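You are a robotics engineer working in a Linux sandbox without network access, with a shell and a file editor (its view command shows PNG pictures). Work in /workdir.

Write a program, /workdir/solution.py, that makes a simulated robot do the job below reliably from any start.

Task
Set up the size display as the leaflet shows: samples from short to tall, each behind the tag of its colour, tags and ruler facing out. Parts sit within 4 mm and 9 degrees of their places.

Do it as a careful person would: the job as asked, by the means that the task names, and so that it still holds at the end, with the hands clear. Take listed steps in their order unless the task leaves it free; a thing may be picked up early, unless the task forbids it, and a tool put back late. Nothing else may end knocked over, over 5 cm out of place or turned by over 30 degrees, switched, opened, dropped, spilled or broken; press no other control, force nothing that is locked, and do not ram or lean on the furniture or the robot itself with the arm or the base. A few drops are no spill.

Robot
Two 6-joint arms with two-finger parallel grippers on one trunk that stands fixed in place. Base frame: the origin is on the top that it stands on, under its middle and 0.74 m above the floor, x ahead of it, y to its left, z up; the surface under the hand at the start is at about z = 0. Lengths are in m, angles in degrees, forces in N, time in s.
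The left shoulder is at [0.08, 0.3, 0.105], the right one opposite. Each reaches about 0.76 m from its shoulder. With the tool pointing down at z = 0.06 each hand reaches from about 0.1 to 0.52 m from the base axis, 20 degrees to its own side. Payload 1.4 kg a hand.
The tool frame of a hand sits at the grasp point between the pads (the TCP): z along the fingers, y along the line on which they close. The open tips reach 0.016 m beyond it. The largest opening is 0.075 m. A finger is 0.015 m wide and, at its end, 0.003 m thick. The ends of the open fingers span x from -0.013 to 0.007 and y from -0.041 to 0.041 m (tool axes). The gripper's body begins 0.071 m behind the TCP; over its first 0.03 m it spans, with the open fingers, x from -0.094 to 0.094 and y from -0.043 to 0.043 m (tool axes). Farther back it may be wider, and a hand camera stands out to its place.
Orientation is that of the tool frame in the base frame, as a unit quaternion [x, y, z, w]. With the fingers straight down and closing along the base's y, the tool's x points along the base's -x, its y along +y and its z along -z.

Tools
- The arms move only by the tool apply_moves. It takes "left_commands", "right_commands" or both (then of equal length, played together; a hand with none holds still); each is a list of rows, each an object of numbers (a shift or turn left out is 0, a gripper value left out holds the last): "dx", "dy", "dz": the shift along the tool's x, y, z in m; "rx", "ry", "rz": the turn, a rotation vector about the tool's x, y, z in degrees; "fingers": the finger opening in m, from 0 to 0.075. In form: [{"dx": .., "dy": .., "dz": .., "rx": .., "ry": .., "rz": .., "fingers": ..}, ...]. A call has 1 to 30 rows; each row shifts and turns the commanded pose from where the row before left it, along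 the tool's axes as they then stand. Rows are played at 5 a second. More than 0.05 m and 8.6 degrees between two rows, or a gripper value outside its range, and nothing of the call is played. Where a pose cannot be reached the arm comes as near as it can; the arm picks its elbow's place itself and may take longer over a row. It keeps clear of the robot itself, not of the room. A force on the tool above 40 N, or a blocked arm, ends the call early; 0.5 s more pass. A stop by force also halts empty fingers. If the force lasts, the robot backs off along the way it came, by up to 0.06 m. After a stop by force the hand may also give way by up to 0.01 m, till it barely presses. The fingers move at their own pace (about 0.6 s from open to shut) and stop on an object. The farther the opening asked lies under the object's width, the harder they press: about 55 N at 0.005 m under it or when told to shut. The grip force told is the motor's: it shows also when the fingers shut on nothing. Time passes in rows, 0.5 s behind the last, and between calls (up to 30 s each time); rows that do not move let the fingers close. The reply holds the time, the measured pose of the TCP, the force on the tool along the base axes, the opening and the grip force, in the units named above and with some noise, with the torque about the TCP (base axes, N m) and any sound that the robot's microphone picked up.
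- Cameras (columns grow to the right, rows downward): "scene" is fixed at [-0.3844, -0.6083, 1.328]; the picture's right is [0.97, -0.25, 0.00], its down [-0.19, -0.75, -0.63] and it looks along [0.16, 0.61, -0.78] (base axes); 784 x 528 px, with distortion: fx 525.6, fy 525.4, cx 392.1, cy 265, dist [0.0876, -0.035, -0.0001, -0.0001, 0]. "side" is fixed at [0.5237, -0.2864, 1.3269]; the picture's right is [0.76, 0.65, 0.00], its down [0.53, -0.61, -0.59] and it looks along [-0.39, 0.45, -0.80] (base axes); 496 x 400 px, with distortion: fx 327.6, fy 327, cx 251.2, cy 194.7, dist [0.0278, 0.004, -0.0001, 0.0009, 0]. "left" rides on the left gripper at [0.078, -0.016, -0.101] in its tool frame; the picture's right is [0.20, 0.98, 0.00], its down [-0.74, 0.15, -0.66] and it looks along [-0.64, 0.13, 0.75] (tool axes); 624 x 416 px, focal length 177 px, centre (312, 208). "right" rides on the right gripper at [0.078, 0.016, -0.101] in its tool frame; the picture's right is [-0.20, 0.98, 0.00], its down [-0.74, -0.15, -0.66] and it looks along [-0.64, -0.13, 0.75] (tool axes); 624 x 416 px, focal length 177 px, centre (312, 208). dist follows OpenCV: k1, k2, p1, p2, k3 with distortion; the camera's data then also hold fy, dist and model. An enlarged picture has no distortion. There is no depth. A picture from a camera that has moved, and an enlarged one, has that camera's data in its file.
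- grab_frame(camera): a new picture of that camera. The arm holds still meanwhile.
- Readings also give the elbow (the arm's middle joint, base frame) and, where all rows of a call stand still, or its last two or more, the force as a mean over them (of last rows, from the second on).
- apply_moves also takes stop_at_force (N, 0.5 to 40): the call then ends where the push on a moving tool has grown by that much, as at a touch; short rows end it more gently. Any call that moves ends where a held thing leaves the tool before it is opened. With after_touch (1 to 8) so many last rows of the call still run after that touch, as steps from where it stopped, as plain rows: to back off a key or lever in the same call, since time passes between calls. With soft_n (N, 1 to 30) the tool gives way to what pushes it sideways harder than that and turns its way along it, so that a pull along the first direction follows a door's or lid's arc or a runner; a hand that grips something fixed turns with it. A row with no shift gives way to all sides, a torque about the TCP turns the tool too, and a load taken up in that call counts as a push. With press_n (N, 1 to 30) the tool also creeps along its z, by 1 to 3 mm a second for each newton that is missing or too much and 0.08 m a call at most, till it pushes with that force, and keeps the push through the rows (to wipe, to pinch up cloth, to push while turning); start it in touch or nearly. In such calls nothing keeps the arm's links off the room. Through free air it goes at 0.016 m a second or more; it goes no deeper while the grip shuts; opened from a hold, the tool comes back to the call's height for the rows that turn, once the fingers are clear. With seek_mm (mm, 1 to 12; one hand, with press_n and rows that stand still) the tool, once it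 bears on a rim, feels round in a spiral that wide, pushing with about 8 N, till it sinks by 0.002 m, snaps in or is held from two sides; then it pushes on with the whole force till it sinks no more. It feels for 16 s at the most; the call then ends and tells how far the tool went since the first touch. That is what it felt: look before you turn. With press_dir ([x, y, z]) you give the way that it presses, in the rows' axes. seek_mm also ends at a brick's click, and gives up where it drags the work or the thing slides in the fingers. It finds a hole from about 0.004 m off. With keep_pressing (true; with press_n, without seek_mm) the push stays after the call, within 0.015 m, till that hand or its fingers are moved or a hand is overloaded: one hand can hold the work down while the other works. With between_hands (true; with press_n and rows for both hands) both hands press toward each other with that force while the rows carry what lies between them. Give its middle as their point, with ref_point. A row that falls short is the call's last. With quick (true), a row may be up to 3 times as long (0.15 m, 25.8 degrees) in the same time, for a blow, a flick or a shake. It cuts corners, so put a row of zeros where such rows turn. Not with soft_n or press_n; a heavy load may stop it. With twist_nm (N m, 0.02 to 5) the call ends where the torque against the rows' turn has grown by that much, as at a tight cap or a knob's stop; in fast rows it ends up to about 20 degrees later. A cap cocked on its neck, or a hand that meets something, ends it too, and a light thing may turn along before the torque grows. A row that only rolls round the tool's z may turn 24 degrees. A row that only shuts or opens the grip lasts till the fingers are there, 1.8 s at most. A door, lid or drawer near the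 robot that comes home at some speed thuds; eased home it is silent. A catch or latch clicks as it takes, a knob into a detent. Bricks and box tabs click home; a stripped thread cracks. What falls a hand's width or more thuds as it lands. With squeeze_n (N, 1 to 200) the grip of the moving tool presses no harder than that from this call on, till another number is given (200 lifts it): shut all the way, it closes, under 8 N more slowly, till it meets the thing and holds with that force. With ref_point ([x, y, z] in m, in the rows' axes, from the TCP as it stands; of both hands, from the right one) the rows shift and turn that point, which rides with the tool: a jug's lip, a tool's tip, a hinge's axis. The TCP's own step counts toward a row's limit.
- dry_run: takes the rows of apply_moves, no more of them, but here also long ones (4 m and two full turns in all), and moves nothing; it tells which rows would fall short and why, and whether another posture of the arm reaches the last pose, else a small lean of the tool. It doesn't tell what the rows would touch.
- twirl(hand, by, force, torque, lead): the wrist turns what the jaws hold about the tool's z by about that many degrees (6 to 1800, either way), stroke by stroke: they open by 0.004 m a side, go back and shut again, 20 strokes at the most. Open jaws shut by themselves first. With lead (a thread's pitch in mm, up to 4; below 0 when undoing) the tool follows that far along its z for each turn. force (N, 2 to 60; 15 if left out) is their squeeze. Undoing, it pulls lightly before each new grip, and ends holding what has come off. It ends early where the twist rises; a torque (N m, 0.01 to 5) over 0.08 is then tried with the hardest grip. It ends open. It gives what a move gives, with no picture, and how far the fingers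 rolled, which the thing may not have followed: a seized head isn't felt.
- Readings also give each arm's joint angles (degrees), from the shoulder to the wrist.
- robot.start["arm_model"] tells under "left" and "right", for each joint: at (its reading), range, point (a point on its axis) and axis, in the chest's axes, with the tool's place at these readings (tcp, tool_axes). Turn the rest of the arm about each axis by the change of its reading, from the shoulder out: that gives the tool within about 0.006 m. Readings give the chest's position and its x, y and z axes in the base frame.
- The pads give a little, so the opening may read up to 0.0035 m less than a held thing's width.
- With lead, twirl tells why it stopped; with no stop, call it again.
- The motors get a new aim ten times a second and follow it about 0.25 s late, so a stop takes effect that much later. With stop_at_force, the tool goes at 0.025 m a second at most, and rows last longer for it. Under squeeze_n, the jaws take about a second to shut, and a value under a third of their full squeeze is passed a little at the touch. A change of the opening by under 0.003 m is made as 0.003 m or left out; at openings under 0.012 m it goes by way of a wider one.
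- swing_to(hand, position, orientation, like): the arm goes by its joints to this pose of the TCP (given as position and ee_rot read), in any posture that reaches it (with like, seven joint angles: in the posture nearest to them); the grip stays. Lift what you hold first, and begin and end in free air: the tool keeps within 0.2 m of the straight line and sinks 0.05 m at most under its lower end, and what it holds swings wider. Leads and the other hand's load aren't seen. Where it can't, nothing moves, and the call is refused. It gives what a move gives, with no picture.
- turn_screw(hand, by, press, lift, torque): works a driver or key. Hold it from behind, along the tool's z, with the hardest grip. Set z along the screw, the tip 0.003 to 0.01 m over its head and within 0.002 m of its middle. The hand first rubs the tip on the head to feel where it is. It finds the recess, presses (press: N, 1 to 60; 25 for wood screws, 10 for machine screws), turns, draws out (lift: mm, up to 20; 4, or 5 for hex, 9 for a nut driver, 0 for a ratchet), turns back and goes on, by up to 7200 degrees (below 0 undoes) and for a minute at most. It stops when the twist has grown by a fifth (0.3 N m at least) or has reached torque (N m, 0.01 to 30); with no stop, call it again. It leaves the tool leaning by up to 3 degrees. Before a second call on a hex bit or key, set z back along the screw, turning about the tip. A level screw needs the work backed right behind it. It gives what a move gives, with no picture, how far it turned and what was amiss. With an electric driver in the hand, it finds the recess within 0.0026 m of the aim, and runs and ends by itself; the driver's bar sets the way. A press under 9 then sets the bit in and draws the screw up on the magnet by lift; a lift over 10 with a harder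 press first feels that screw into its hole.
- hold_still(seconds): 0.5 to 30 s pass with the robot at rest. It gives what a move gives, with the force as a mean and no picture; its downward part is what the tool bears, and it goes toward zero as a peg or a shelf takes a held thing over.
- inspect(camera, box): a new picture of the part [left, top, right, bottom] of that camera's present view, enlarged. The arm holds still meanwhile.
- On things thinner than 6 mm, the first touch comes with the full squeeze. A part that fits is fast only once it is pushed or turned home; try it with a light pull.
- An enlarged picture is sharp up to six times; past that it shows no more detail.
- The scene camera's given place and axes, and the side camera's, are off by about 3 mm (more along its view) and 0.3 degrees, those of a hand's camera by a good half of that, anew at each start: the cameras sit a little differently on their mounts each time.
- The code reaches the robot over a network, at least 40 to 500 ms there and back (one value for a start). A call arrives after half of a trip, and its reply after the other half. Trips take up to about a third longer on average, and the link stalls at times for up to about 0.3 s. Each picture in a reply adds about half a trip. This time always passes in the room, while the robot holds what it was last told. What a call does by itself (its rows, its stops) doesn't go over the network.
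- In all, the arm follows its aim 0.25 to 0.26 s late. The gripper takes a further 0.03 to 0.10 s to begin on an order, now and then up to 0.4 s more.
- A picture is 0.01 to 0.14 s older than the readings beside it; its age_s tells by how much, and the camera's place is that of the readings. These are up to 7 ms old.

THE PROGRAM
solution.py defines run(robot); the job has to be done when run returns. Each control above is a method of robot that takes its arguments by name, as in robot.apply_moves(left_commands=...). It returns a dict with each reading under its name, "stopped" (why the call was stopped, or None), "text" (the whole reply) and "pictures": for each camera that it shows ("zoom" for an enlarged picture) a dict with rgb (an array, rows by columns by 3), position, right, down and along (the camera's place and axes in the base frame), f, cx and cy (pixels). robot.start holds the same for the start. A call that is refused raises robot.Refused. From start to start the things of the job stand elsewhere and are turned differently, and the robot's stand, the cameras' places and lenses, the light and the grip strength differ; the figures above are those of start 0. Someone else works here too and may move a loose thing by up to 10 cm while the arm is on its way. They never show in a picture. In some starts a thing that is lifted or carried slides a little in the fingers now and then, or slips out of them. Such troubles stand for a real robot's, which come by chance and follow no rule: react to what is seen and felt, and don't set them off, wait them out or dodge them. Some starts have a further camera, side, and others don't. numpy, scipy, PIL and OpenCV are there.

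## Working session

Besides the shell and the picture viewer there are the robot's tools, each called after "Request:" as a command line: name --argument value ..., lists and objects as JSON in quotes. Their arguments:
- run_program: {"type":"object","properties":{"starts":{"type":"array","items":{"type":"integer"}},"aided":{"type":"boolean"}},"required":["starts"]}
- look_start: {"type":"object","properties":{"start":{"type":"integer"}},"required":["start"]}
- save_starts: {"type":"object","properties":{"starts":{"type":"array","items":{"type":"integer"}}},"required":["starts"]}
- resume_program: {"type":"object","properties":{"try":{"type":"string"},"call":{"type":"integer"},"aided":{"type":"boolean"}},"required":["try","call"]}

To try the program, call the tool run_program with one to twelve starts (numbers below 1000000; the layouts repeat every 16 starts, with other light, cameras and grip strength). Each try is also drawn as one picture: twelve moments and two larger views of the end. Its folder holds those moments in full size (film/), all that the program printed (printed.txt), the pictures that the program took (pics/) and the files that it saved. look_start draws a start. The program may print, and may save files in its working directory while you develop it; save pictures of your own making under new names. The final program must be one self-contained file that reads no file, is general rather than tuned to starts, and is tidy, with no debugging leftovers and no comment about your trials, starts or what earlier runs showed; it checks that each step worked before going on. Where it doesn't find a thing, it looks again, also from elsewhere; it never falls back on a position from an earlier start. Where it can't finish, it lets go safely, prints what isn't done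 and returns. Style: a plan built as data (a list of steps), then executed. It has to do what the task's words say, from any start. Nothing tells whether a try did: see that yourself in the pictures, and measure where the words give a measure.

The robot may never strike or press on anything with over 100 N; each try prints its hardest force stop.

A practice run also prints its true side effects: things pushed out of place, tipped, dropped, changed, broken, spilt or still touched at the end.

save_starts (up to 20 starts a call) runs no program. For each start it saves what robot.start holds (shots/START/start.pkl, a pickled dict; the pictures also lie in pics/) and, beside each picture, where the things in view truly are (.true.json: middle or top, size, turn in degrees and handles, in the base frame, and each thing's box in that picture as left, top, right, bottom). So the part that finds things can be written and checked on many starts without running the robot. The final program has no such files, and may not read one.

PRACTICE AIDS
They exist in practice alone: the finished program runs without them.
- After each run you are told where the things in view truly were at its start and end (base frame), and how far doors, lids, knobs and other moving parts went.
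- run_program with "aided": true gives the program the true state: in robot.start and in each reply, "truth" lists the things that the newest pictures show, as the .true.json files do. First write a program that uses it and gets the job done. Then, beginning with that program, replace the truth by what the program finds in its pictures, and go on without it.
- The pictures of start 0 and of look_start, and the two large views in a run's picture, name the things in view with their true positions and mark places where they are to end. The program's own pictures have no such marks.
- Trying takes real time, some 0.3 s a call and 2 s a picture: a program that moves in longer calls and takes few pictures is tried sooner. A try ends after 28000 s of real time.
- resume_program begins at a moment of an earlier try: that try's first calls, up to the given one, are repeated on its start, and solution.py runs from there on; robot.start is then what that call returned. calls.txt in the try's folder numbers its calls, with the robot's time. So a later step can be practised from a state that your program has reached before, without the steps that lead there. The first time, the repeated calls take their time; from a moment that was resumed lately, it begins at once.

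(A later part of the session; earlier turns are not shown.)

```bash
cd /workdir; cat src/45*.py src/50*.py src/55*.py
```

```text
# ---------------------------------------------------------------- finding things

CELL = 5 * MM
GRID = np.stack(np.meshgrid(np.arange(-0.05, 0.78, CELL), np.arange(-1.2, 1.2, CELL), [0.0], indexing="ij"), -1)[:, :, 0]


def tally(views, points, colour):
    """How many views show the colour at each point, and how many have the point in sight."""
    shown = np.array([view.shows(points) for view in views])
    return [np.count_nonzero(shown & wanted, axis=0) for wanted in (colour, SEEN)]


def votes(views, points, colour):
    agree, asked = tally(views, points, colour)
    return agree / (asked + 1)


def matches(maps, template, yaws):
    """How well a template (a function of x and y, with a layer for each map) matches at each cell and yaw."""
    span = np.arange(-60, 61) * CELL
    offsets = np.stack(np.meshgrid(span, span, indexing="ij"), -1)
    return np.stack([sum(cv2.filter2D(image.astype(np.float32), -1, layer, borderType=cv2.BORDER_CONSTANT) for image, layer
                         in zip(maps, template(*np.moveaxis(offsets @ turn(Z, yaw)[:2, :2], -1, 0)))) for yaw in yaws], -1)


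def best_match(scores, yaws):
    i, j, k = np.unravel_index(scores.argmax(), scores.shape)
    return standing(*GRID[i, j, :2], yaws[k])


def best_oblong(image, shape):
    """Where the top of a block covers most of a map over GRID, with least of it around."""
    def template(x, y):
        beyond = np.maximum(np.abs(x) - shape.solids[0].half[X], np.abs(y) - shape.solids[0].half[Y])
        inner, ring = beyond < 0, (beyond >= 0) & (beyond < 0.025)
        return [inner / inner.sum() - 0.6 * ring / ring.sum()]

    yaws = np.arange(0, 180, 3) * DEG
    return best_match(matches([image], template, yaws), yaws)


def best_views(views, shape, pose, things, count=6):
    """The views that show most of a thing at this pose."""
    points = apply(pose, (shape.corners[::3] + shape.corners.mean(0)) / 2)
    worth = []
    for view in views:
        seen = view.shows(points) > 0
        if seen.any():
            seen &= ~view.hidden(points, things)
        ray = points[0] - view.camera[:3, 3]
        slant = min(norm(unit(ray)[:2]), 0.55) ** 2     # from straight above, things glare and their sides fade
        worth.append(seen.mean() ** 2 * np.sqrt(view.f) / norm(ray) * slant)
    return [views[k] for k in np.argsort(worth)[::-1][:count] if worth[k] > 0]


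def sliding(pose, along, yaw, up=0.3 * MM, tilt=0.1 * DEG):
    """The covariance of the twist of a thing that may have slid and turned on a level top."""
    return spread_in(shift(*-pose[:3, 3]) @ pose, [along, along, up, tilt, tilt, yaw])


def settle(shape, views, pose, things, reach=10 * MM, yaw=10 * DEG):
    """Fit a thing that rests near this pose to the views that show it best."""
    views = best_views(views, shape, pose, things)
    if not views:
        return Fit(pose, 0, 0, np.zeros((6, 6)))
    loose = (1.5 * MM, 2 * DEG) if lying(pose) else ()
    return fit(shape, views, pose, sliding(pose, reach, yaw, *loose), things, reach, slack=2 * MM)


def search(shape, views, rest, things, allowed, tries=5):
    """Fits of a thing that rests in this way on one of the allowed cells, the best first."""
    body = apply(rest, np.vstack([solid.corners for solid in shape.solids if solid.colour == shape.colour]))
    rest = shift(*-body.mean(0)[:2]) @ rest
    low, high = body[:, Z].min(), body[:, Z].max()
    scores = []
    for colour in (DARK, BLACK) if shape.colour == BLACK else (shape.colour,):
        image = np.zeros(allowed.shape)
        image[allowed] = np.mean([votes(views, GRID[allowed] + UP * (low + t * (high - low)), colour) for t in (0.3, 0.55, 0.8)], 0)
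        about = ndimage.uniform_filter(image, 17) / (ndimage.uniform_filter(allowed * 1.0, 17) + 1e-6)
        scores.append(ndimage.gaussian_filter(image, 1) - about * (1.5 if colour & DARK else 0.5))
    image = np.max(scores, axis=0)
    peaks = (image == ndimage.maximum_filter(image, 7)) & (image > 0.06) & allowed
    for thing in things:
        peaks[peaks] = thing.distance(GRID[peaks] + UP * (low + high) / 2) > 2 * MM
    yaws = np.arange(0, 360, 30) if lying(rest) else np.arange(0, 360 // shape.turns, 30) if shape.turns else [0]
    fits = []
    for x, y, _ in GRID[peaks][np.argsort(-image[peaks])[:tries]]:
        fits.append(max((settle(shape, views, standing(x, y, yaw * DEG) @ rest, things, yaw=15 * DEG if len(yaws) > 1 else 1e-4)
                         for yaw in yaws), key=merit))
    return sorted(fits, key=merit, reverse=True)


def rests(shape):
    """The ways in which a part may have come to rest: standing, or lying on its side."""
    radius = (shape.solids[0].corners[:, Y].max() + shape.corners[:, Y].max()) / 2
    return [np.eye(4), turn(X, np.pi / 2) @ shift(y=radius)]


def merit(seen):
    return seen.support * seen.count / (seen.count + 15)


def find_leaflets(views, things):
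    """A leaflet is a leaning sheet of print with none beside, above or below it."""
    heights = np.array([-0.03, 0.03, 0.09, 0.15, 0.21, 0.26, 0.33])      # along the sheet
    levels = apply(LEAFLET_LEAN, UP * heights[:, None])

    def template(x, y):
        for height, (_, back, _) in zip(heights, levels):
            line = np.abs(y - back) < CELL
            sheet, beside = line & (np.abs(x) < 0.2), line & (np.abs(x) > 0.22) & (np.abs(x) < 0.27)
            yield (sheet / sheet.sum() - 0.7 * beside / beside.sum()) / 5 if 0 < height < 0.297 else -0.3 * sheet / sheet.sum()

    yaws, found = np.arange(-102, -77, 3) * DEG, []
    scores = matches([votes(views, GRID + UP * z, PRINT) for z in levels[:, Z]], template, yaws)
    while scores.max() > 0.35:
        pose = best_match(scores, yaws)
        scores[norm(GRID - pose[:3, 3]) < 0.35] = 0
        rough = [settle(LEAFLET, views, pose @ LEAFLET_LEAN @ shift(x), things, 50 * MM, 4 * DEG) for x in (0, -0.07, 0.07, -0.14, 0.14)]
        seen = max((settle(LEAFLET, views, seen.pose, things, 25 * MM, 4 * DEG) for seen in rough), key=merit)
        print("  leaflet", seen.pose[:2, 3] / MM, round(heading(seen.pose) / DEG), round(seen.support, 2), seen.count)  # dbg
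        if seen.support > 0.42:
            found.append(Thing("leaflet", LEAFLET, seen.pose, berth=8 * MM))
    return found
# ---------------------------------------------------------------- calibration

def align_wrist(arm, views, board, move_board):
    """A first estimate of the wrist's errors: turn it till the board's top covers the green of the views."""
    x, y = np.meshgrid(np.linspace(-0.2, 0.2, 26), np.linspace(-0.096, 0.096, 13))
    points = np.stack([x, y, np.full_like(x, BOARD.height)], -1).reshape(-1, 3)
    depth = (np.abs(points) - BOARD.solids[0].half)[:, :2].max(1)
    q, pull = np.array([view.q for view in views]), np.array([view.pull for view in views])

    def unpack(x):
        error = arm.error.copy()
        error[OFFSET] = x[:6]
        return error, board @ standing(*x[6:] * move_board)

    def misfit(x, greens, blur):
        error, pose = unpack(x)
        cameras = arm.true_links(q, pull, error)[-1] @ arm.mount()
        rows = [x[:6] / ERROR_SIZE[OFFSET], x[6:] / 0.05]
        for view, camera, (green, clear) in zip(views, cameras, greens):
            uv = view.project(apply(pose, points), camera)
            known, seen = (ndimage.map_coordinates(image, uv.T[::-1] - 0.5, order=1) for image in (clear, green))
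            rows.append(3 * (seen - known * ramp(-depth, -1.2 * blur, 1.2 * blur)))
        return np.concatenate(rows)

    x = np.r_[arm.error[OFFSET], 0, 0, 0]
    for blur in (0.025, 0.01):
        greens = [[cv2.GaussianBlur(image.astype(np.float32), (0, 0), blur * view.f / 0.45)
                   for image in (view.looks & GREEN > 0, view.looks > 0)] for view in views]
        x = least_squares(misfit, x, args=(greens, blur), x_scale=0.01, max_nfev=15).x
    arm.error, board = unpack(x)
    for view in views:
        view.locate()
    return board


def calibrate(views, board, reach, shape=BOARD, things=(), roam=False):
    """Refine the board's pose and the arms' errors till all views of the board agree. Gives the pose.

    With `roam`, the board is sought in a wide space in those views that fit badly.
    """
    spread = reach / 2 * np.array([1, 1, 1, 4, 4, 4])
    noise = np.diag(np.r_[[0.4 * MM] * 3, [0.08 * DEG] * 3] ** 2)
    starts = board @ shift(*np.mgrid[-36:37:18, -18:19:18, -15:16:15].reshape(3, -1) * MM)
    sights = {}
    for view in views:
        seen = fit(shape, [view], board, spread, things, reach)
        if roam and seen.support < 0.8 and seen.count > 50 * seen.support:
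            seen = max((fit(shape, [view], start, spread, things, reach) for start in starts), key=lambda seen: seen.count)
        if seen.count >= 40 and seen.support > 0.6:
            trust = inv(inv(seen.knowledge + np.eye(6)) + noise)
            sights.setdefault(view.arm, []).append((view.q, view.pull, inv(view.camera) @ seen.pose,
                                                    np.linalg.cholesky((trust + trust.T) / 2).T))
    if not sights:
        raise Failed("the display board is not in sight")
    sights = {arm: [np.array(column) for column in zip(*rows)] for arm, rows in sights.items()}

    def misfit(x):
        pose, rows = board @ standing(*x[:3]), []
        for (arm, (q, pull, seen, weight)), error in zip(sights.items(), x[3:].reshape(len(sights), -1)):
            cameras = arm.true_links(q, pull, error)[-1] @ arm.mount(error)
            off = np.einsum("nij,nj->ni", weight, untwist(inv(cameras @ seen) @ pose))
            rows += [(off / (1 + norm(off)[:, None] ** 2 / 12) ** 0.3).ravel(), error / ERROR_SIZE]
        return np.concatenate(rows)

    x = least_squares(misfit, np.concatenate([np.zeros(3)] + [arm.error for arm in sights]),
                      x_scale=np.concatenate([[0.01] * 3] + [ERROR_SIZE] * len(sights)), max_nfev=12).x
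    for arm, error in zip(sights, x[3:].reshape(len(sights), -1)):
        arm.error = error
    for view in views:
        view.locate()
    return board @ standing(*x[:3])


def find_board(views):
    """Find the board in views of an arm whose errors are not known yet, and learn these from it."""
    wide = [view for view in views if view.f < 200]
    board = best_oblong(votes(wide, GRID + UP * BOARD.height, GREEN), BOARD)
    for order, arm in enumerate(dict.fromkeys(view.arm for view in views)):
        board = align_wrist(arm, [view for view in wide if view.arm is arm], board, move_board=order == 0)
    for view in views:
        view.locate()
    board = calibrate(views, board, 12 * MM, Shape(BOARD.solids))
    ways = [board, board @ turn(Z, np.pi)]
    rims = [sum(fit(BOARD, [view], way, [1.5 * MM] * 3 + [0.4 * DEG] * 3, reach=3 * MM).count for view in views) for way in ways]
    return calibrate(views, calibrate(views, ways[np.argmax(rims)], 10 * MM, roam=True), 5 * MM)
# ---------------------------------------------------------------- the scene

FOOTPRINTS = [Thing("arm's foot", Shape([Block(74, 204, 0, 12, DARK)]), shift(0.06, 0.3 * side)) for side in SIDES.values()]
FOOTPRINTS.append(Thing("mast's foot", Shape([Rod(62, 0, 70, DARK)]), np.eye(4)))
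CLUTTER_CELL = 2 * CELL
BENCH = Thing("bench", None, np.eye(4))
SURE = 0.5      # the merit of a fit that needs no second look


@dataclass
class Seat:
    """Where a part's foot is to rest, in the frame of a holder, and how deep that lies."""
    holder: Thing
    local: np.ndarray
    depth: float

    @property
    def pose(self):
        return self.holder.pose @ self.local

    def has(self, part):
        off = inv(self.pose) @ part.pose
        askew = np.abs(np.angle(np.exp(1j * heading(off) * part.shape.turns))) / max(part.shape.turns, 1)
        return norm(off[:2, 3]) < 3.5 * MM and abs(off[Z, 3]) < 3 * MM and max(lean(off), askew) < 7 * DEG


class Scene:
    """Where the things of the job are, and how far each point is from everything else on the bench."""

    def __init__(self, arms, views, board):
        self.arms = arms
        self.board = Thing("display board", BOARD, board)
        self.things = [self.board]
        self.doubts = []      # parts that were only glimpsed
        self.wide = [view for view in views if view.f < 200]
        self.things += find_leaflets(self.wide, self.things)
        self.find_rack(views)
        self.find_tray(views)
        for name, shape in [*SAMPLES.items(), ("plinth", PLINTH)]:
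            self.find_parts(name, shape, views, [np.eye(4)])
        self.map_clutter()

    def others(self, *things):
        return [thing for thing in self.things if thing not in things]

    def like(self, shape):
        return [thing for thing in self.things if thing.shape is shape]

    def holder_of(self, part):
        """What a part stands in, if anything."""
        foot = part.pose[:3, 3] + UP * 3 * MM
        holders = [thing for thing in self.others(part) if part.shape.holds and thing.distance(foot) < 0]
        return max(holders, key=lambda thing: thing.pose[Z, 3], default=None)

    def depth_of(self, part):
        holder = self.holder_of(part)
        return holder.pose[Z, 3] + holder.shape.height - part.pose[Z, 3] if holder else 0.0

    def with_contents(self, holder):
        inside = [thing for thing in self.others(holder) if self.holder_of(thing) is holder]
        return [holder] + [thing for inner in inside for thing in self.with_contents(inner)]

    def move(self, holder, pose):
        """Give a thing a new pose, along with whatever stands in it."""
        change = pose @ inv(holder.pose)
        for thing in self.with_contents(holder):
            thing.pose = change @ thing.pose

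    def find_rack(self, views):
        """The rack, with the ruler and the tags in it."""
        def likeness(shape, pose):
            x, y, z = np.meshgrid(np.linspace(-13, 13, 5), [-3, 0, 3], np.linspace(0.55, 0.98, 6) * shape.height / MM)
            return votes(views, apply(pose, np.stack([x, y, z], -1).reshape(-1, 3) * MM), shape.colour).mean()

        lit = BROWN | RED | PURPLE | YELLOW | ORANGE | TEAL | BLUE
        top = GRID + UP * RACK.height
        image = np.minimum(votes(views, top, lit), 3 * ndimage.uniform_filter(votes(views, top, BROWN), 7))
        pose = best_oblong(image, RACK)
        pose = max(pose, pose @ turn(Z, np.pi), key=lambda end: likeness(RULER, end @ RACK_SEATS[0]))
        things = [Thing("tag rack", RACK, pose), Thing("ruler", RULER, pose @ RACK_SEATS[0])]
        for _ in range(3):
            scores = np.array([[likeness(shape, pose @ seat) for seat in RACK_SEATS[1:]] for shape in TAGS.values()])
            things[2:] = [Thing(f"{name}'s tag", shape, things[0].pose @ RACK_SEATS[1 + k])
                          for (name, shape), k in zip(TAGS.items(), linear_sum_assignment(-scores)[1])]
            seen = settle(Group(things), views, pose, self.things, yaw=2 * DEG)
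            print("  rack", scores.max(1).round(2), round(seen.support, 2), seen.count, untwist(inv(pose) @ seen.pose) / U)  # dbg
            pose = seen.pose
        if seen.support > 0.3:
            self.things += things
            self.move(things[0], pose)

    def free(self, *ignore):
        """The cells of GRID on which no known thing stands."""
        return np.min([thing.distance(GRID + UP * 0.005) for thing in self.others(*ignore) + FOOTPRINTS], axis=0) > 5 * MM

    def find_tray(self, views):
        near = self.free() & (norm(GRID - self.board.pose[:3, 3]) < 0.38)
        tray = settle(TRAY, views, best_oblong(votes(views, GRID + UP * TRAY.height, BROWN) * near, TRAY), self.things, yaw=2 * DEG)
        print("  tray", round(tray.support, 2))  # dbg
        if tray.support > 0.4:
            self.things.append(Thing("tray", TRAY, tray.pose))

    def missing(self, shape):
        return (len(PLACES) if shape is PLINTH else 1) - len(self.like(shape))

    def find_parts(self, name, shape, views, ways):
        """Search the bench and the tray for the missing parts of this shape, resting in one of these ways."""
        near = np.min([norm(GRID - arm.foot[:3, 3]) for arm in self.arms], axis=0) < 0.7
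        fits = [seen for rest in ways for seen in search(shape, views, rest, self.things, self.free() & near, 2 * self.missing(shape) + 3)]
        for tray in self.like(TRAY) if shape is not PLINTH else ():
            fits += search(shape, views, shift(z=5 * MM), self.others(tray), tray.distance(GRID + UP * 0.01) < 0, 1)
        fits.sort(key=merit, reverse=True)
        print("  ", name, [round(merit(f), 2) for f in fits])  # dbg
        for seen in fits:
            sure = self.missing(shape) and merit(seen) > SURE
            (self.things if sure else self.doubts).append(Thing(name, shape, seen.pose))

    def map_clutter(self):
        """Whatever else stands about: space counts as taken up to where rays to the bare bench pass."""
        ground = GRID[::2, ::2]
        known = np.min([thing.distance(ground + UP * 0.005) for thing in self.things + FOOTPRINTS], axis=0) < 14 * MM
        backdrop = np.full(known.shape, WOOD)
        for leaflet in self.like(LEAFLET):
            local = apply(inv(leaflet.pose @ inv(LEAFLET_LEAN)), ground)
            known |= (np.abs(local[..., X]) < 0.225) & (local[..., Y] > -0.02) & (local[..., Y] < 0.2)
            backdrop[(np.abs(local[..., X]) < 0.225) & (np.abs(local[..., Y]) < 0.08)] |= PRINT
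        self.taken = np.zeros(ground.shape[:2] + (50,), bool)
        column = ~known & (ground[..., X] > -0.03)
        for level in range(27):
            agree, asked = tally(self.wide, ground[column] + UP * level * CLUTTER_CELL, backdrop[column])
            column[column] = agree < np.clip(0.2 * asked, 0.9, 1.9)
            self.taken[..., level] = column
        self.keep_clutter(True)

    def keep_clutter(self, cells):
        self.taken &= ndimage.binary_opening(self.taken[..., 0] & cells, np.ones((2, 2)))[..., None]
        self.clutter = (ndimage.distance_transform_edt(~self.taken) - 0.5).astype(np.float32) * CLUTTER_CELL

    def clutter_distance(self, points):
        cells = np.moveaxis((points - GRID[0, 0]) / CLUTTER_CELL, -1, 0)
        return ndimage.map_coordinates(self.clutter, cells, order=1, mode="nearest")

    def open_spots(self, count=4):
        """Seats on the bare bench, with much room round them and within easy reach."""
        ground = GRID[::2, ::2].reshape(-1, 3)
        room = np.min([thing.distance(ground + UP * 0.01) for thing in self.things] + [self.clutter_distance(ground)], axis=0)
        reach = np.min([np.abs(norm((ground - arm.foot[:3, 3])[:, :2]) - 0.3) for arm in self.arms], axis=0)
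        worth = np.minimum(room, 0.07) - 0.2 * reach - 0.05 * norm(ground - self.board.pose[:3, 3]) - (ground[:, X] < 0.12)
        seats = []
        for _ in range(count):
            best = ground[worth.argmax()]
            seats.append(Seat(BENCH, shift(*best), 0.0))
            worth[norm(ground - best) < 0.1] = -np.inf
        return seats

    def watch(self, view, carried=()):
        """Notice if the bare bench or board shows where a thing should stand."""
        for thing in self.things:
            if thing.shape.turns != 1 and norm(thing.pose[:3, 3] - view.camera[:3, 3]) < 0.45:
                points = apply(thing.pose, thing.shape.skin[thing.shape.skin[:, Z] > self.depth_of(thing)])
                shown = view.shows(points) * ~view.hidden(points, self.others(thing) + list(carried))
                if np.mean(shown & (WOOD | GREEN) > 0) > 0.65 and np.mean(shown & thing.shape.colour > 0) < 0.04:
                    raise Lost(thing)

    def find_again(self, thing, views, radius):
        """Search these views for a thing within the radius of where it was; tells whether it is there."""
        group = self.with_contents(thing)
        others = self.others(*group)
        near = norm(GRID - thing.pose[:3, 3] * [1, 1, 0]) < radius
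        if thing.shape.holds:
            fits = [seen for rest in rests(thing.shape) for seen in search(thing.shape, views, rest, others, near & self.free(*group), 3)]
            fits.append(settle(thing.shape, views, thing.pose, others))
        else:
            colours = reduce(int.__or__, [member.shape.colour for member in group])
            near = norm(GRID - thing.pose[:3, 3] * [1, 1, 0]) < radius + thing.shape.radius
            pose = best_oblong(votes(views, GRID + UP * thing.shape.height, colours) * (near & self.free(*group)), thing.shape)
            fits = [settle(Group(group), views, way, others, yaw=2 * DEG) for way in (pose, pose @ turn(Z, np.pi), thing.pose)]
        seen = max(fits, key=merit)
        print("  again", thing.name, [round(merit(f), 2) for f in fits], untwist(inv(thing.pose) @ seen.pose) / U)  # dbg
        if merit(seen) < SURE:
            return False
        self.move(thing, seen.pose)
        if thing not in self.things:
            self.things.append(thing)
        self.keep_clutter(thing.distance(GRID[::2, ::2] + UP * 0.005) > 14 * MM)
        return True
```

```bash
cd /workdir; cat src/60*.py
```

```text
# ---------------------------------------------------------------- keeping clear

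# Balls (x, y, z, radius) that cover the upper arm, the forearm and the wrist, each in its own frame.
ARM_BALLS = [np.array(balls) * MM for balls in (
    [(x, 0, z, 29) for z in range(60, 280, 30) for x in (-8, 16)],
    [(0, 0, 0, 40), (25, 0, 35, 36)] + [(x, 0, 60, 34) for x in range(55, 250, 32)],
    [(0, 0, 0, 38), (0, 0, -74, 34), (38, 0, -74, 35), (25, 0, -35, 32)])]
# For a finger: z, some x, the radius, and how far the middle lies behind the pad (mm).
FINGER_BALLS = [(13, (1, 6), 3, 1.5), (3, (-9, -2, 5), 3.5, 2), (-9, (-19, -6, 5), 4.5, 3), (-22, (-30, -12, 3), 7, 6),
                (-37, (-46, -28, -12, 2), 10, 9), (-58, (-86, -65, -44, -23, -2), 14, 13)]
BODY_BALLS = ([(x, y, -84, 16) for x in (-80, -61, -42, -23, -4) for y in (-28, 0, 28)]
              + [(-44, 0, z, 36) for z in (-115, -150, -185)])
CAMERA_BALLS = [(15, -3, -115, 14), (40, -8, -115, 15), (60, -13, -113, 15), (80, -18, -112, 22)]     # left hand
FIXTURES = [Thing("mast", Shape([Rod(30, 0, 900, 0), Rod(55, 0, 100, 0)]))] + [
    Thing("arm's foot", Shape([Block(90, 230, 0, 30, 0)]), shift(0.06, 0.3 * side)) for side in SIDES.values()]
FIXTURES[0].pose = np.eye(4)
LEAST_GAP, TRAVEL_GAP = 2 * MM, 22 * MM
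JOINT_REACH = np.array([0.35, 0.35, 0.3, 0.22, 0.17, 0.1])      # how far a turn of each joint moves the hand
RANDOM = np.random.default_rng(0)


def joint_distance(a, b):
    return norm((a - b) * JOINT_REACH)


def nearest_ways(ways, targets):
    """For each target, the way whose last stop is nearest to it, and that stop."""
    stops = np.array([way[-1] for way in ways])
    nearest = joint_distance(targets[:, None], stops).argmin(1)
    return [ways[k] for k in nearest], stops[nearest]


def hand_balls(side, opening):
    fingers = [(x, s * (opening / 2 / MM + behind), z, radius)
               for z, xs, radius, behind in FINGER_BALLS for x in xs for s in (-1, 1)]
    return np.vstack([fingers, BODY_BALLS, np.multiply(CAMERA_BALLS, [1, side, 1, 1])]) * MM


class Room:
    """The space in which an arm moves while the other is parked, with its fingers at some opening and perhaps a load.

    The arm stays above the floor, and keeps the margin from all things on top of the usual gaps.
    """

    def __init__(self, scene, arm, opening, load=None, ignore=(), floor=0.0, margin=0.0):
        self.scene, self.arm, self.floor, self.margin = scene, arm, floor, margin
        self.hand = hand_balls(arm.side, opening)
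        if load is not None:
            self.hand = np.vstack([self.hand, np.pad(load, ((0, 0), (0, 1)))])
        self.things = scene.others(*ignore)
        for other in (other for other in scene.arms if other is not arm):
            upper, fore, _, tool = other.true_links(other.parked)
            self.things += [Thing("arm", UPPER_ARM, upper, 15 * MM), Thing("arm", FOREARM, fore @ shift(0.12), 15 * MM),
                            Thing("arm", Shape([Block(220, 100, -250, 20, 0)]), tool, 15 * MM),
                            Thing("arm", Shape([Rod(70, -105, 45, 0)]), other.foot, 15 * MM)]

    def gaps(self, q):
        """For each joint position, the gaps to the bench, the clutter, the robot itself and each thing."""
        groups = ARM_BALLS + [self.hand]
        centres = np.concatenate([apply(frame, balls[:, :3]) for frame, balls in zip(self.arm.true_links(q), groups)], 1)
        radii = np.concatenate([balls[:, 3] for balls in groups])
        gaps = [(centres[..., Z] - radii).min(1) - self.floor, (self.scene.clutter_distance(centres) - radii).min(1) - self.margin,
                np.minimum(self.own_gap(q), self.own_gap(q + self.arm.error[OFFSET]))]
        gaps += [joint_distance(q, barred) - 10 * MM for barred in self.arm.barred]
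        for thing in self.things:
            corners = apply(thing.pose, thing.shape.corners)
            middle = corners.mean(0)
            near = norm(centres - middle) < norm(corners - middle).max() + 0.08 + self.margin
            gap = np.ones(near.shape)
            if near.any():
                gap[near] = thing.distance(centres[near])
            gaps.append((gap - radii).min(1) - thing.berth - self.margin)
        return np.stack(gaps, -1)

    def own_gap(self, q):
        """The shapes of the robot are drawn with room to spare, so the hand may enter them a little."""
        upper, _, _, tool = links(q)
        frames = [(UPPER_ARM, upper @ shift(0.004)), (SHOULDER, turn(Z, q[:, 0]) @ shift(0.016))]
        frames += [(thing.shape, inv(self.arm.foot) @ thing.pose) for thing in FIXTURES]
        return 5 * MM + np.min([(shape.distance(apply(inv(frame) @ tool, self.hand[:, :3])) - self.hand[:, 3]).min(1)
                                for shape, frame in frames], axis=0)

    def risk(self, q):
        """A cost that grows as gaps narrow and joints near their ends; infinite where the arm can't be."""
        flat = q.reshape(-1, 6)
        cost = np.full(len(flat), np.inf)
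        reached = np.isfinite(flat).all(-1)
        if reached.any():
            gaps = self.gaps(flat[reached])
            ends = np.exp(-np.minimum(flat - LOWEST, HIGHEST - flat)[reached] / (3 * DEG)).sum(-1)
            cost[reached] = np.where(gaps.min(-1) > LEAST_GAP, np.exp(-np.maximum(gaps, 0) / (6 * MM)).sum(-1) + ends, np.inf)
        return cost.reshape(q.shape[:-1])

    def route(self, goal):
        """Joint positions that lead to the goal. Trees of random steps grow from both ends till they meet."""
        ends = np.array([self.arm.read, goal])
        tips, tight = self.arm.tool(ends)[:, :3, 3], self.gaps(ends).min(-1) - 1.5 * MM

        def progress(a, b):
            """How much of each step from a to b is clear; only near the ends may the gaps be narrow."""
            counts = (joint_distance(a, b) / (9 * MM)).astype(int) + 2
            step, t = np.repeat(np.arange(len(a)), counts), np.concatenate([np.arange(1, n + 1) / n for n in counts])
            q = a[step] + t[:, None] * (b - a)[step]
            away = norm(self.arm.tool(q)[:, None, :3, 3] - tips)
            blocked = self.gaps(q).min(-1) < np.minimum(TRAVEL_GAP, (tight + 0.15 * away).min(-1))
            share = np.ones(len(a))
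            np.minimum.at(share, step[blocked], (t - 1 / counts[step])[blocked])
            return share

        def shortened(way):
            first, second = np.triu_indices(len(way), 1)
            cost = np.zeros((len(way),) * 2)
            cost[first, second] = (joint_distance(way[first], way[second]) + 0.02) * (
                (progress(way[first], way[second]) == 1) | (second == first + 1))
            before, kept = dijkstra(cost, indices=0, return_predecessors=True)[1], [len(way) - 1]
            while kept[0]:
                kept.insert(0, before[kept[0]])
            return way[kept]

        if progress(ends[:1], ends[1:])[0] == 1:
            return ends[1:]
        trees = [[ends[:1]], [ends[1:]]]      # each entry is the way from the tree's end to one of its tips
        for attempt in range(40):
            own, other = trees[attempt % 2], trees[1 - attempt % 2]
            targets = ends[0] + np.clip(RANDOM.uniform(-0.3, 1.3, (30, 1)), 0, 1) * (goal - ends[0])
            targets += RANDOM.normal(size=(30, 6)) * min(0.03 + 0.008 * attempt, 0.2) / JOINT_REACH
            targets = np.clip(targets, LOWEST + 2 * DEG, HIGHEST - 2 * DEG)
            ways, starts = nearest_ways(own, targets)
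            share = progress(starts, targets)
            grown = [np.vstack([way, start + t * (0.8 if t < 1 else 1) * (target - start)])
                     for way, start, target, t in zip(ways, starts, targets, share) if t > 0]
            if not grown:
                continue
            own += grown
            reached = np.array([way[-1] for way in grown])
            ways, starts = nearest_ways(other, reached)
            joined = [np.vstack([a, b[::-1]]) for a, b, t in zip(grown, ways, progress(reached, starts)) if t == 1]
            if joined:
                way = shortened(min(joined, key=lambda way: joint_distance(way[:-1], way[1:]).sum())[::1 - attempt % 2 * 2])
                return shortened(np.insert(way, range(1, len(way)), (way[:-1] + way[1:]) / 2, axis=0))[1:]
        raise Failed(f"the {self.arm.hand} arm has no clear way")

    def go(self, goal):
        if np.isnan(goal).any():
            raise Failed(f"the {self.arm.hand} arm cannot reach")
        for _ in range(4):
            with suppress(Barred):
                return self.arm.travel(self.route(goal))
        raise Failed(f"the {self.arm.hand} arm has no way past the robot's body")

    def vantage(self, points, near, far, used=()):
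        """A roomy joint position, unlike the used ones, from which the camera has a slanting view of the points."""
        middle, count = points.mean(0), 3000
        spots = middle + RANDOM.uniform([-far, -far, max(self.floor, 0.05) + self.margin], [far, far, 0.24], (count, 3))
        q = self.arm.solve(standing(*spots.T[:2], RANDOM.uniform(-np.pi, np.pi, count), spots[:, Z])
                           @ turn(Y, RANDOM.uniform(-55, 35, count) * DEG) @ TOOL_DOWN)
        q = q[np.isfinite(q).all(-1) & (spots[:, X] > 0.1)]
        cameras = self.arm.tool(q) @ self.arm.mount()
        rays = middle - cameras[:, :3, 3]
        slant, ahead = np.arccos(-unit(rays)[:, Z]), np.sum(unit(rays) * cameras[:, :3, Z], -1)
        q = q[(norm(rays) > near) & (norm(rays) < far) & (slant > 25 * DEG) & (slant < 58 * DEG) & (ahead > 0.75)][:120]
        best = (0.0, None)
        for position in q[self.gaps(q).min(-1) > 30 * MM] if len(q) else ():
            view = View(self.arm, q=position)
            seen = view.inside(view.project(points), 10) & ~view.hidden(points, self.things)
            fresh = min([joint_distance(position, other) for other in used] + [0.3])
            best = max(best, (seen.mean() ** 2 * fresh, position), key=lambda pair: pair[0])
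        return best[1]


def line(tool, way, count=5):
    """Tool frames from this one on along a straight way."""
    return shift(*np.linspace(np.zeros(3), way, count).T) @ tool


# ---------------------------------------------------------------- choosing a grip

PAD = shift(z=6 * MM)       # the middle of the pads' touch, in the tool's frame
TIP = np.array([(0, 0, 16), (8, 0, 16), (-13, 0, 3)]) * MM
SPARE = 16 * MM             # how much wider than a part the fingers open
HOVER = 16 * MM             # how high over its holder a part comes and goes
INSET = 4.5 * MM            # how far from a seat's wall a leaning part comes down, and how deep it dips


@dataclass
class Grip:
    arm: Arm
    tool: np.ndarray        # the tool's frame in the part's
    width: float
    cost: float = 0.0

    def is_shut_on_part(self):
        return abs(self.arm.width - self.width + 1 * MM) < min(4 * MM, self.width / 2)


def variants(shape):
    """The turns about its axis that leave a part looking the same."""
    count = shape.turns or 24
    return turn(Z, np.arange(count) * 2 * np.pi / count)


@cache
def grips_of(shape):
    """Tool frames for holding a part, the part's width between the pads for each, and how awkward it is."""
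    yaws = np.arange(0, 360, 90) if shape.turns == 1 else [0]
    rows = []
    for height, yaw, tilt in itertools.product(shape.holds, yaws, range(-80, 81, 8)):
        crosswise = abs(tilt) > 45 and shape.turns != 1     # nearer the tips, so that a lying part can be taken
        tool = turn(Z, yaw * DEG) @ turn(Y, -tilt * DEG) @ TOOL_DOWN @ inv(PAD) @ shift(z=-5 * MM * crosswise)
        tool[Z, 3] += height * MM - apply(tool, TIP)[:, Z].min()
        width = 2 * (0.1 - shape.distance(apply(tool @ PAD, [0, 0.1, 0])))
        by_edges = shape.turns == 1 and yaw % 180 == 90
        balls = hand_balls(1, width + SPARE)
        if (shape.distance(apply(tool, balls[:, :3])) - balls[:, 3]).min() > 5 * MM:
            rows.append((tool, round(width, 4), (tilt / 70) ** 2 + by_edges))
    return [np.array(column) for column in zip(*rows)]


def way_out(scene, arm, part, pose, tool, width):
    """The risk of the best straight way for the open hand to leave a part at this pose, and that way."""
    room, best = Room(scene, arm, width + SPARE, ignore=[part]), (np.inf, None)
    part = Thing(part.name, part.shape, pose)
    room.things.append(part)
    shut = hand_balls(arm.side, 0.0)
    across = unit(tool[:3, X] * [1, 1, 0])
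    for way in (-tool[:3, Z], UP, unit(UP + across), unit(UP - across), across, -across):
        for length in (0.03, 0.045, 0.06, 0.08):
            if (part.distance(apply(tool, shut[:, :3]) + way * length) - shut[:, 3]).min() > 12 * MM:
                risks = room.risk(arm.solve(line(tool, way * length)))
                best = min(best, (risks.mean() + 2 * risks[-1] + 3 * length, way * length), key=lambda pair: pair[0])
                break
    return best


def view_cost(tools, arm, pose):
    """The hand's camera should see a place neither from the side nor from straight above."""
    slant = np.arccos(unit((tools @ arm.mount())[..., :3, 3] - pose[:3, 3])[..., Z])
    return (np.maximum(slant - 55 * DEG, 0) / (20 * DEG)) ** 2 + (np.maximum(20 * DEG - slant, 0) / (30 * DEG)) ** 2


def station_costs(scene, arm, part, pose, depth, tools, widths):
    """What it costs to hold a part at this pose and to lift it from there, for each grip and variant."""
    frames = pose @ variants(part.shape) @ tools[:, None]
    q = arm.solve(np.stack([frames, shift(z=depth + HOVER) @ frames]))
    q[:, ~np.isfinite(q).all((0, -1))] = np.nan
    costs = np.zeros(frames.shape[:2])
    for width in np.unique(widths):
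        alike = widths == width
        costs[alike] = Room(scene, arm, width + SPARE, ignore=[part]).risk(q[:, alike]).sum(0)
    return costs + view_cost(frames, arm, pose)


@dataclass
class Entry:
    """A leaning way into a seat: the toe, the lowest point of the part's foot, dips in first and is drawn to the wall."""
    seat: Seat
    toe: np.ndarray
    inset: np.ndarray       # how far from the wall the toe comes down
    slant: np.ndarray       # the lean, as a rotation vector

    def pose(self, height, inset=1.0):
        """The leaning part's pose, with the toe at this height over the seat's rim."""
        toe = self.toe + inset * self.inset + UP * (self.seat.depth + height)
        return self.seat.pose @ twist(np.r_[toe, self.slant]) @ shift(*-self.toe)


def entries_of(shape, seat):
    """The ways to lean a part into a seat, each with a cost that grows as the lean gets smaller."""
    foot = shape.solids[0]
    if not shape.turns:
        return [(Entry(seat, out * foot.radius, -out * INSET, np.cross(UP, out) * slope * DEG), cost)
                for slope, cost in ((18, 0), (13, 0.4), (8, 1)) for out in Rod.spokes(np.arange(8) * np.pi / 4)]
    if shape.turns == 4:
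        return [(Entry(seat, out * foot.half, -out * INSET, np.cross(UP, out) * slope * DEG), cost)
                for slope, cost in ((9, 0), (6, 0.4), (4, 1)) for out in np.array(list(itertools.product((-1, 1), (-1, 1), [0])))]
    return [(Entry(seat, out * foot.half, -out * INSET, np.cross(UP, out) * slope * DEG), cost)
            for slope, cost in ((13, 0), (10, 0.4), (7, 1.2)) for out in np.array([(-1, 0, 0), (1, 0, 0)])]


def choose_entry(scene, part, grip, seat, turns, margin=0.0):
    """The cost of the best entry with the part in one of these turns about its axis, and that entry."""
    entries, costs = zip(*(pair for turned in turns
                           for pair in entries_of(part.shape, Seat(seat.holder, seat.local @ turned, seat.depth))))
    tools = np.array([[entry.pose(HOVER), entry.pose(-INSET, 0), entry.seat.pose] for entry in entries]) @ grip.tool
    q = grip.arm.solve(tools)
    q[~np.isfinite(q).all((1, 2))] = np.nan
    skin = part.shape.skin[part.shape.skin[:, Z] > seat.depth + 8 * MM]
    room = Room(scene, grip.arm, grip.width, apply(inv(grip.tool), skin), [part], margin=margin)
    costs = costs + room.risk(q).mean(1) + view_cost(tools[:, 0], grip.arm, seat.pose)
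    return costs.min(), entries[costs.argmin()]


def choose_grip(scene, part, start, seat):
    """The best grip for carrying a part from a station (a pose and a depth) to a seat, or None."""
    tools, widths, awkward = grips_of(part.shape)
    options = []
    for arm in scene.arms:
        first, last = (station_costs(scene, arm, part, *station, tools, widths) for station in (start, (seat.pose, seat.depth)))
        costs = first + (last.min(1) + awkward)[:, None]
        for k, variant in zip(*np.unravel_index(np.argsort(costs, None)[:40], costs.shape)):
            options.append((costs[k, variant], arm, k, variant, last[k].argmin()))
    grips = []
    for cost, arm, k, *turned in sorted(options, key=lambda option: option[0]):
        if np.isinf(cost) or len(grips) == 6:
            break
        first, last = variants(part.shape)[turned]
        grip = Grip(arm, first @ tools[k], widths[k], cost)
        grip.cost += way_out(scene, arm, part, start[0], start[0] @ grip.tool, grip.width)[0]
        grip.cost += way_out(scene, arm, part, seat.pose, seat.pose @ last @ tools[k], grip.width)[0]
        if np.isfinite(grip.cost):
            grip.cost += choose_entry(scene, part, grip, seat, [last @ inv(first)])[0]
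        if np.isfinite(grip.cost):
            grips.append(grip)
    return min(grips, key=lambda grip: grip.cost, default=None)
```

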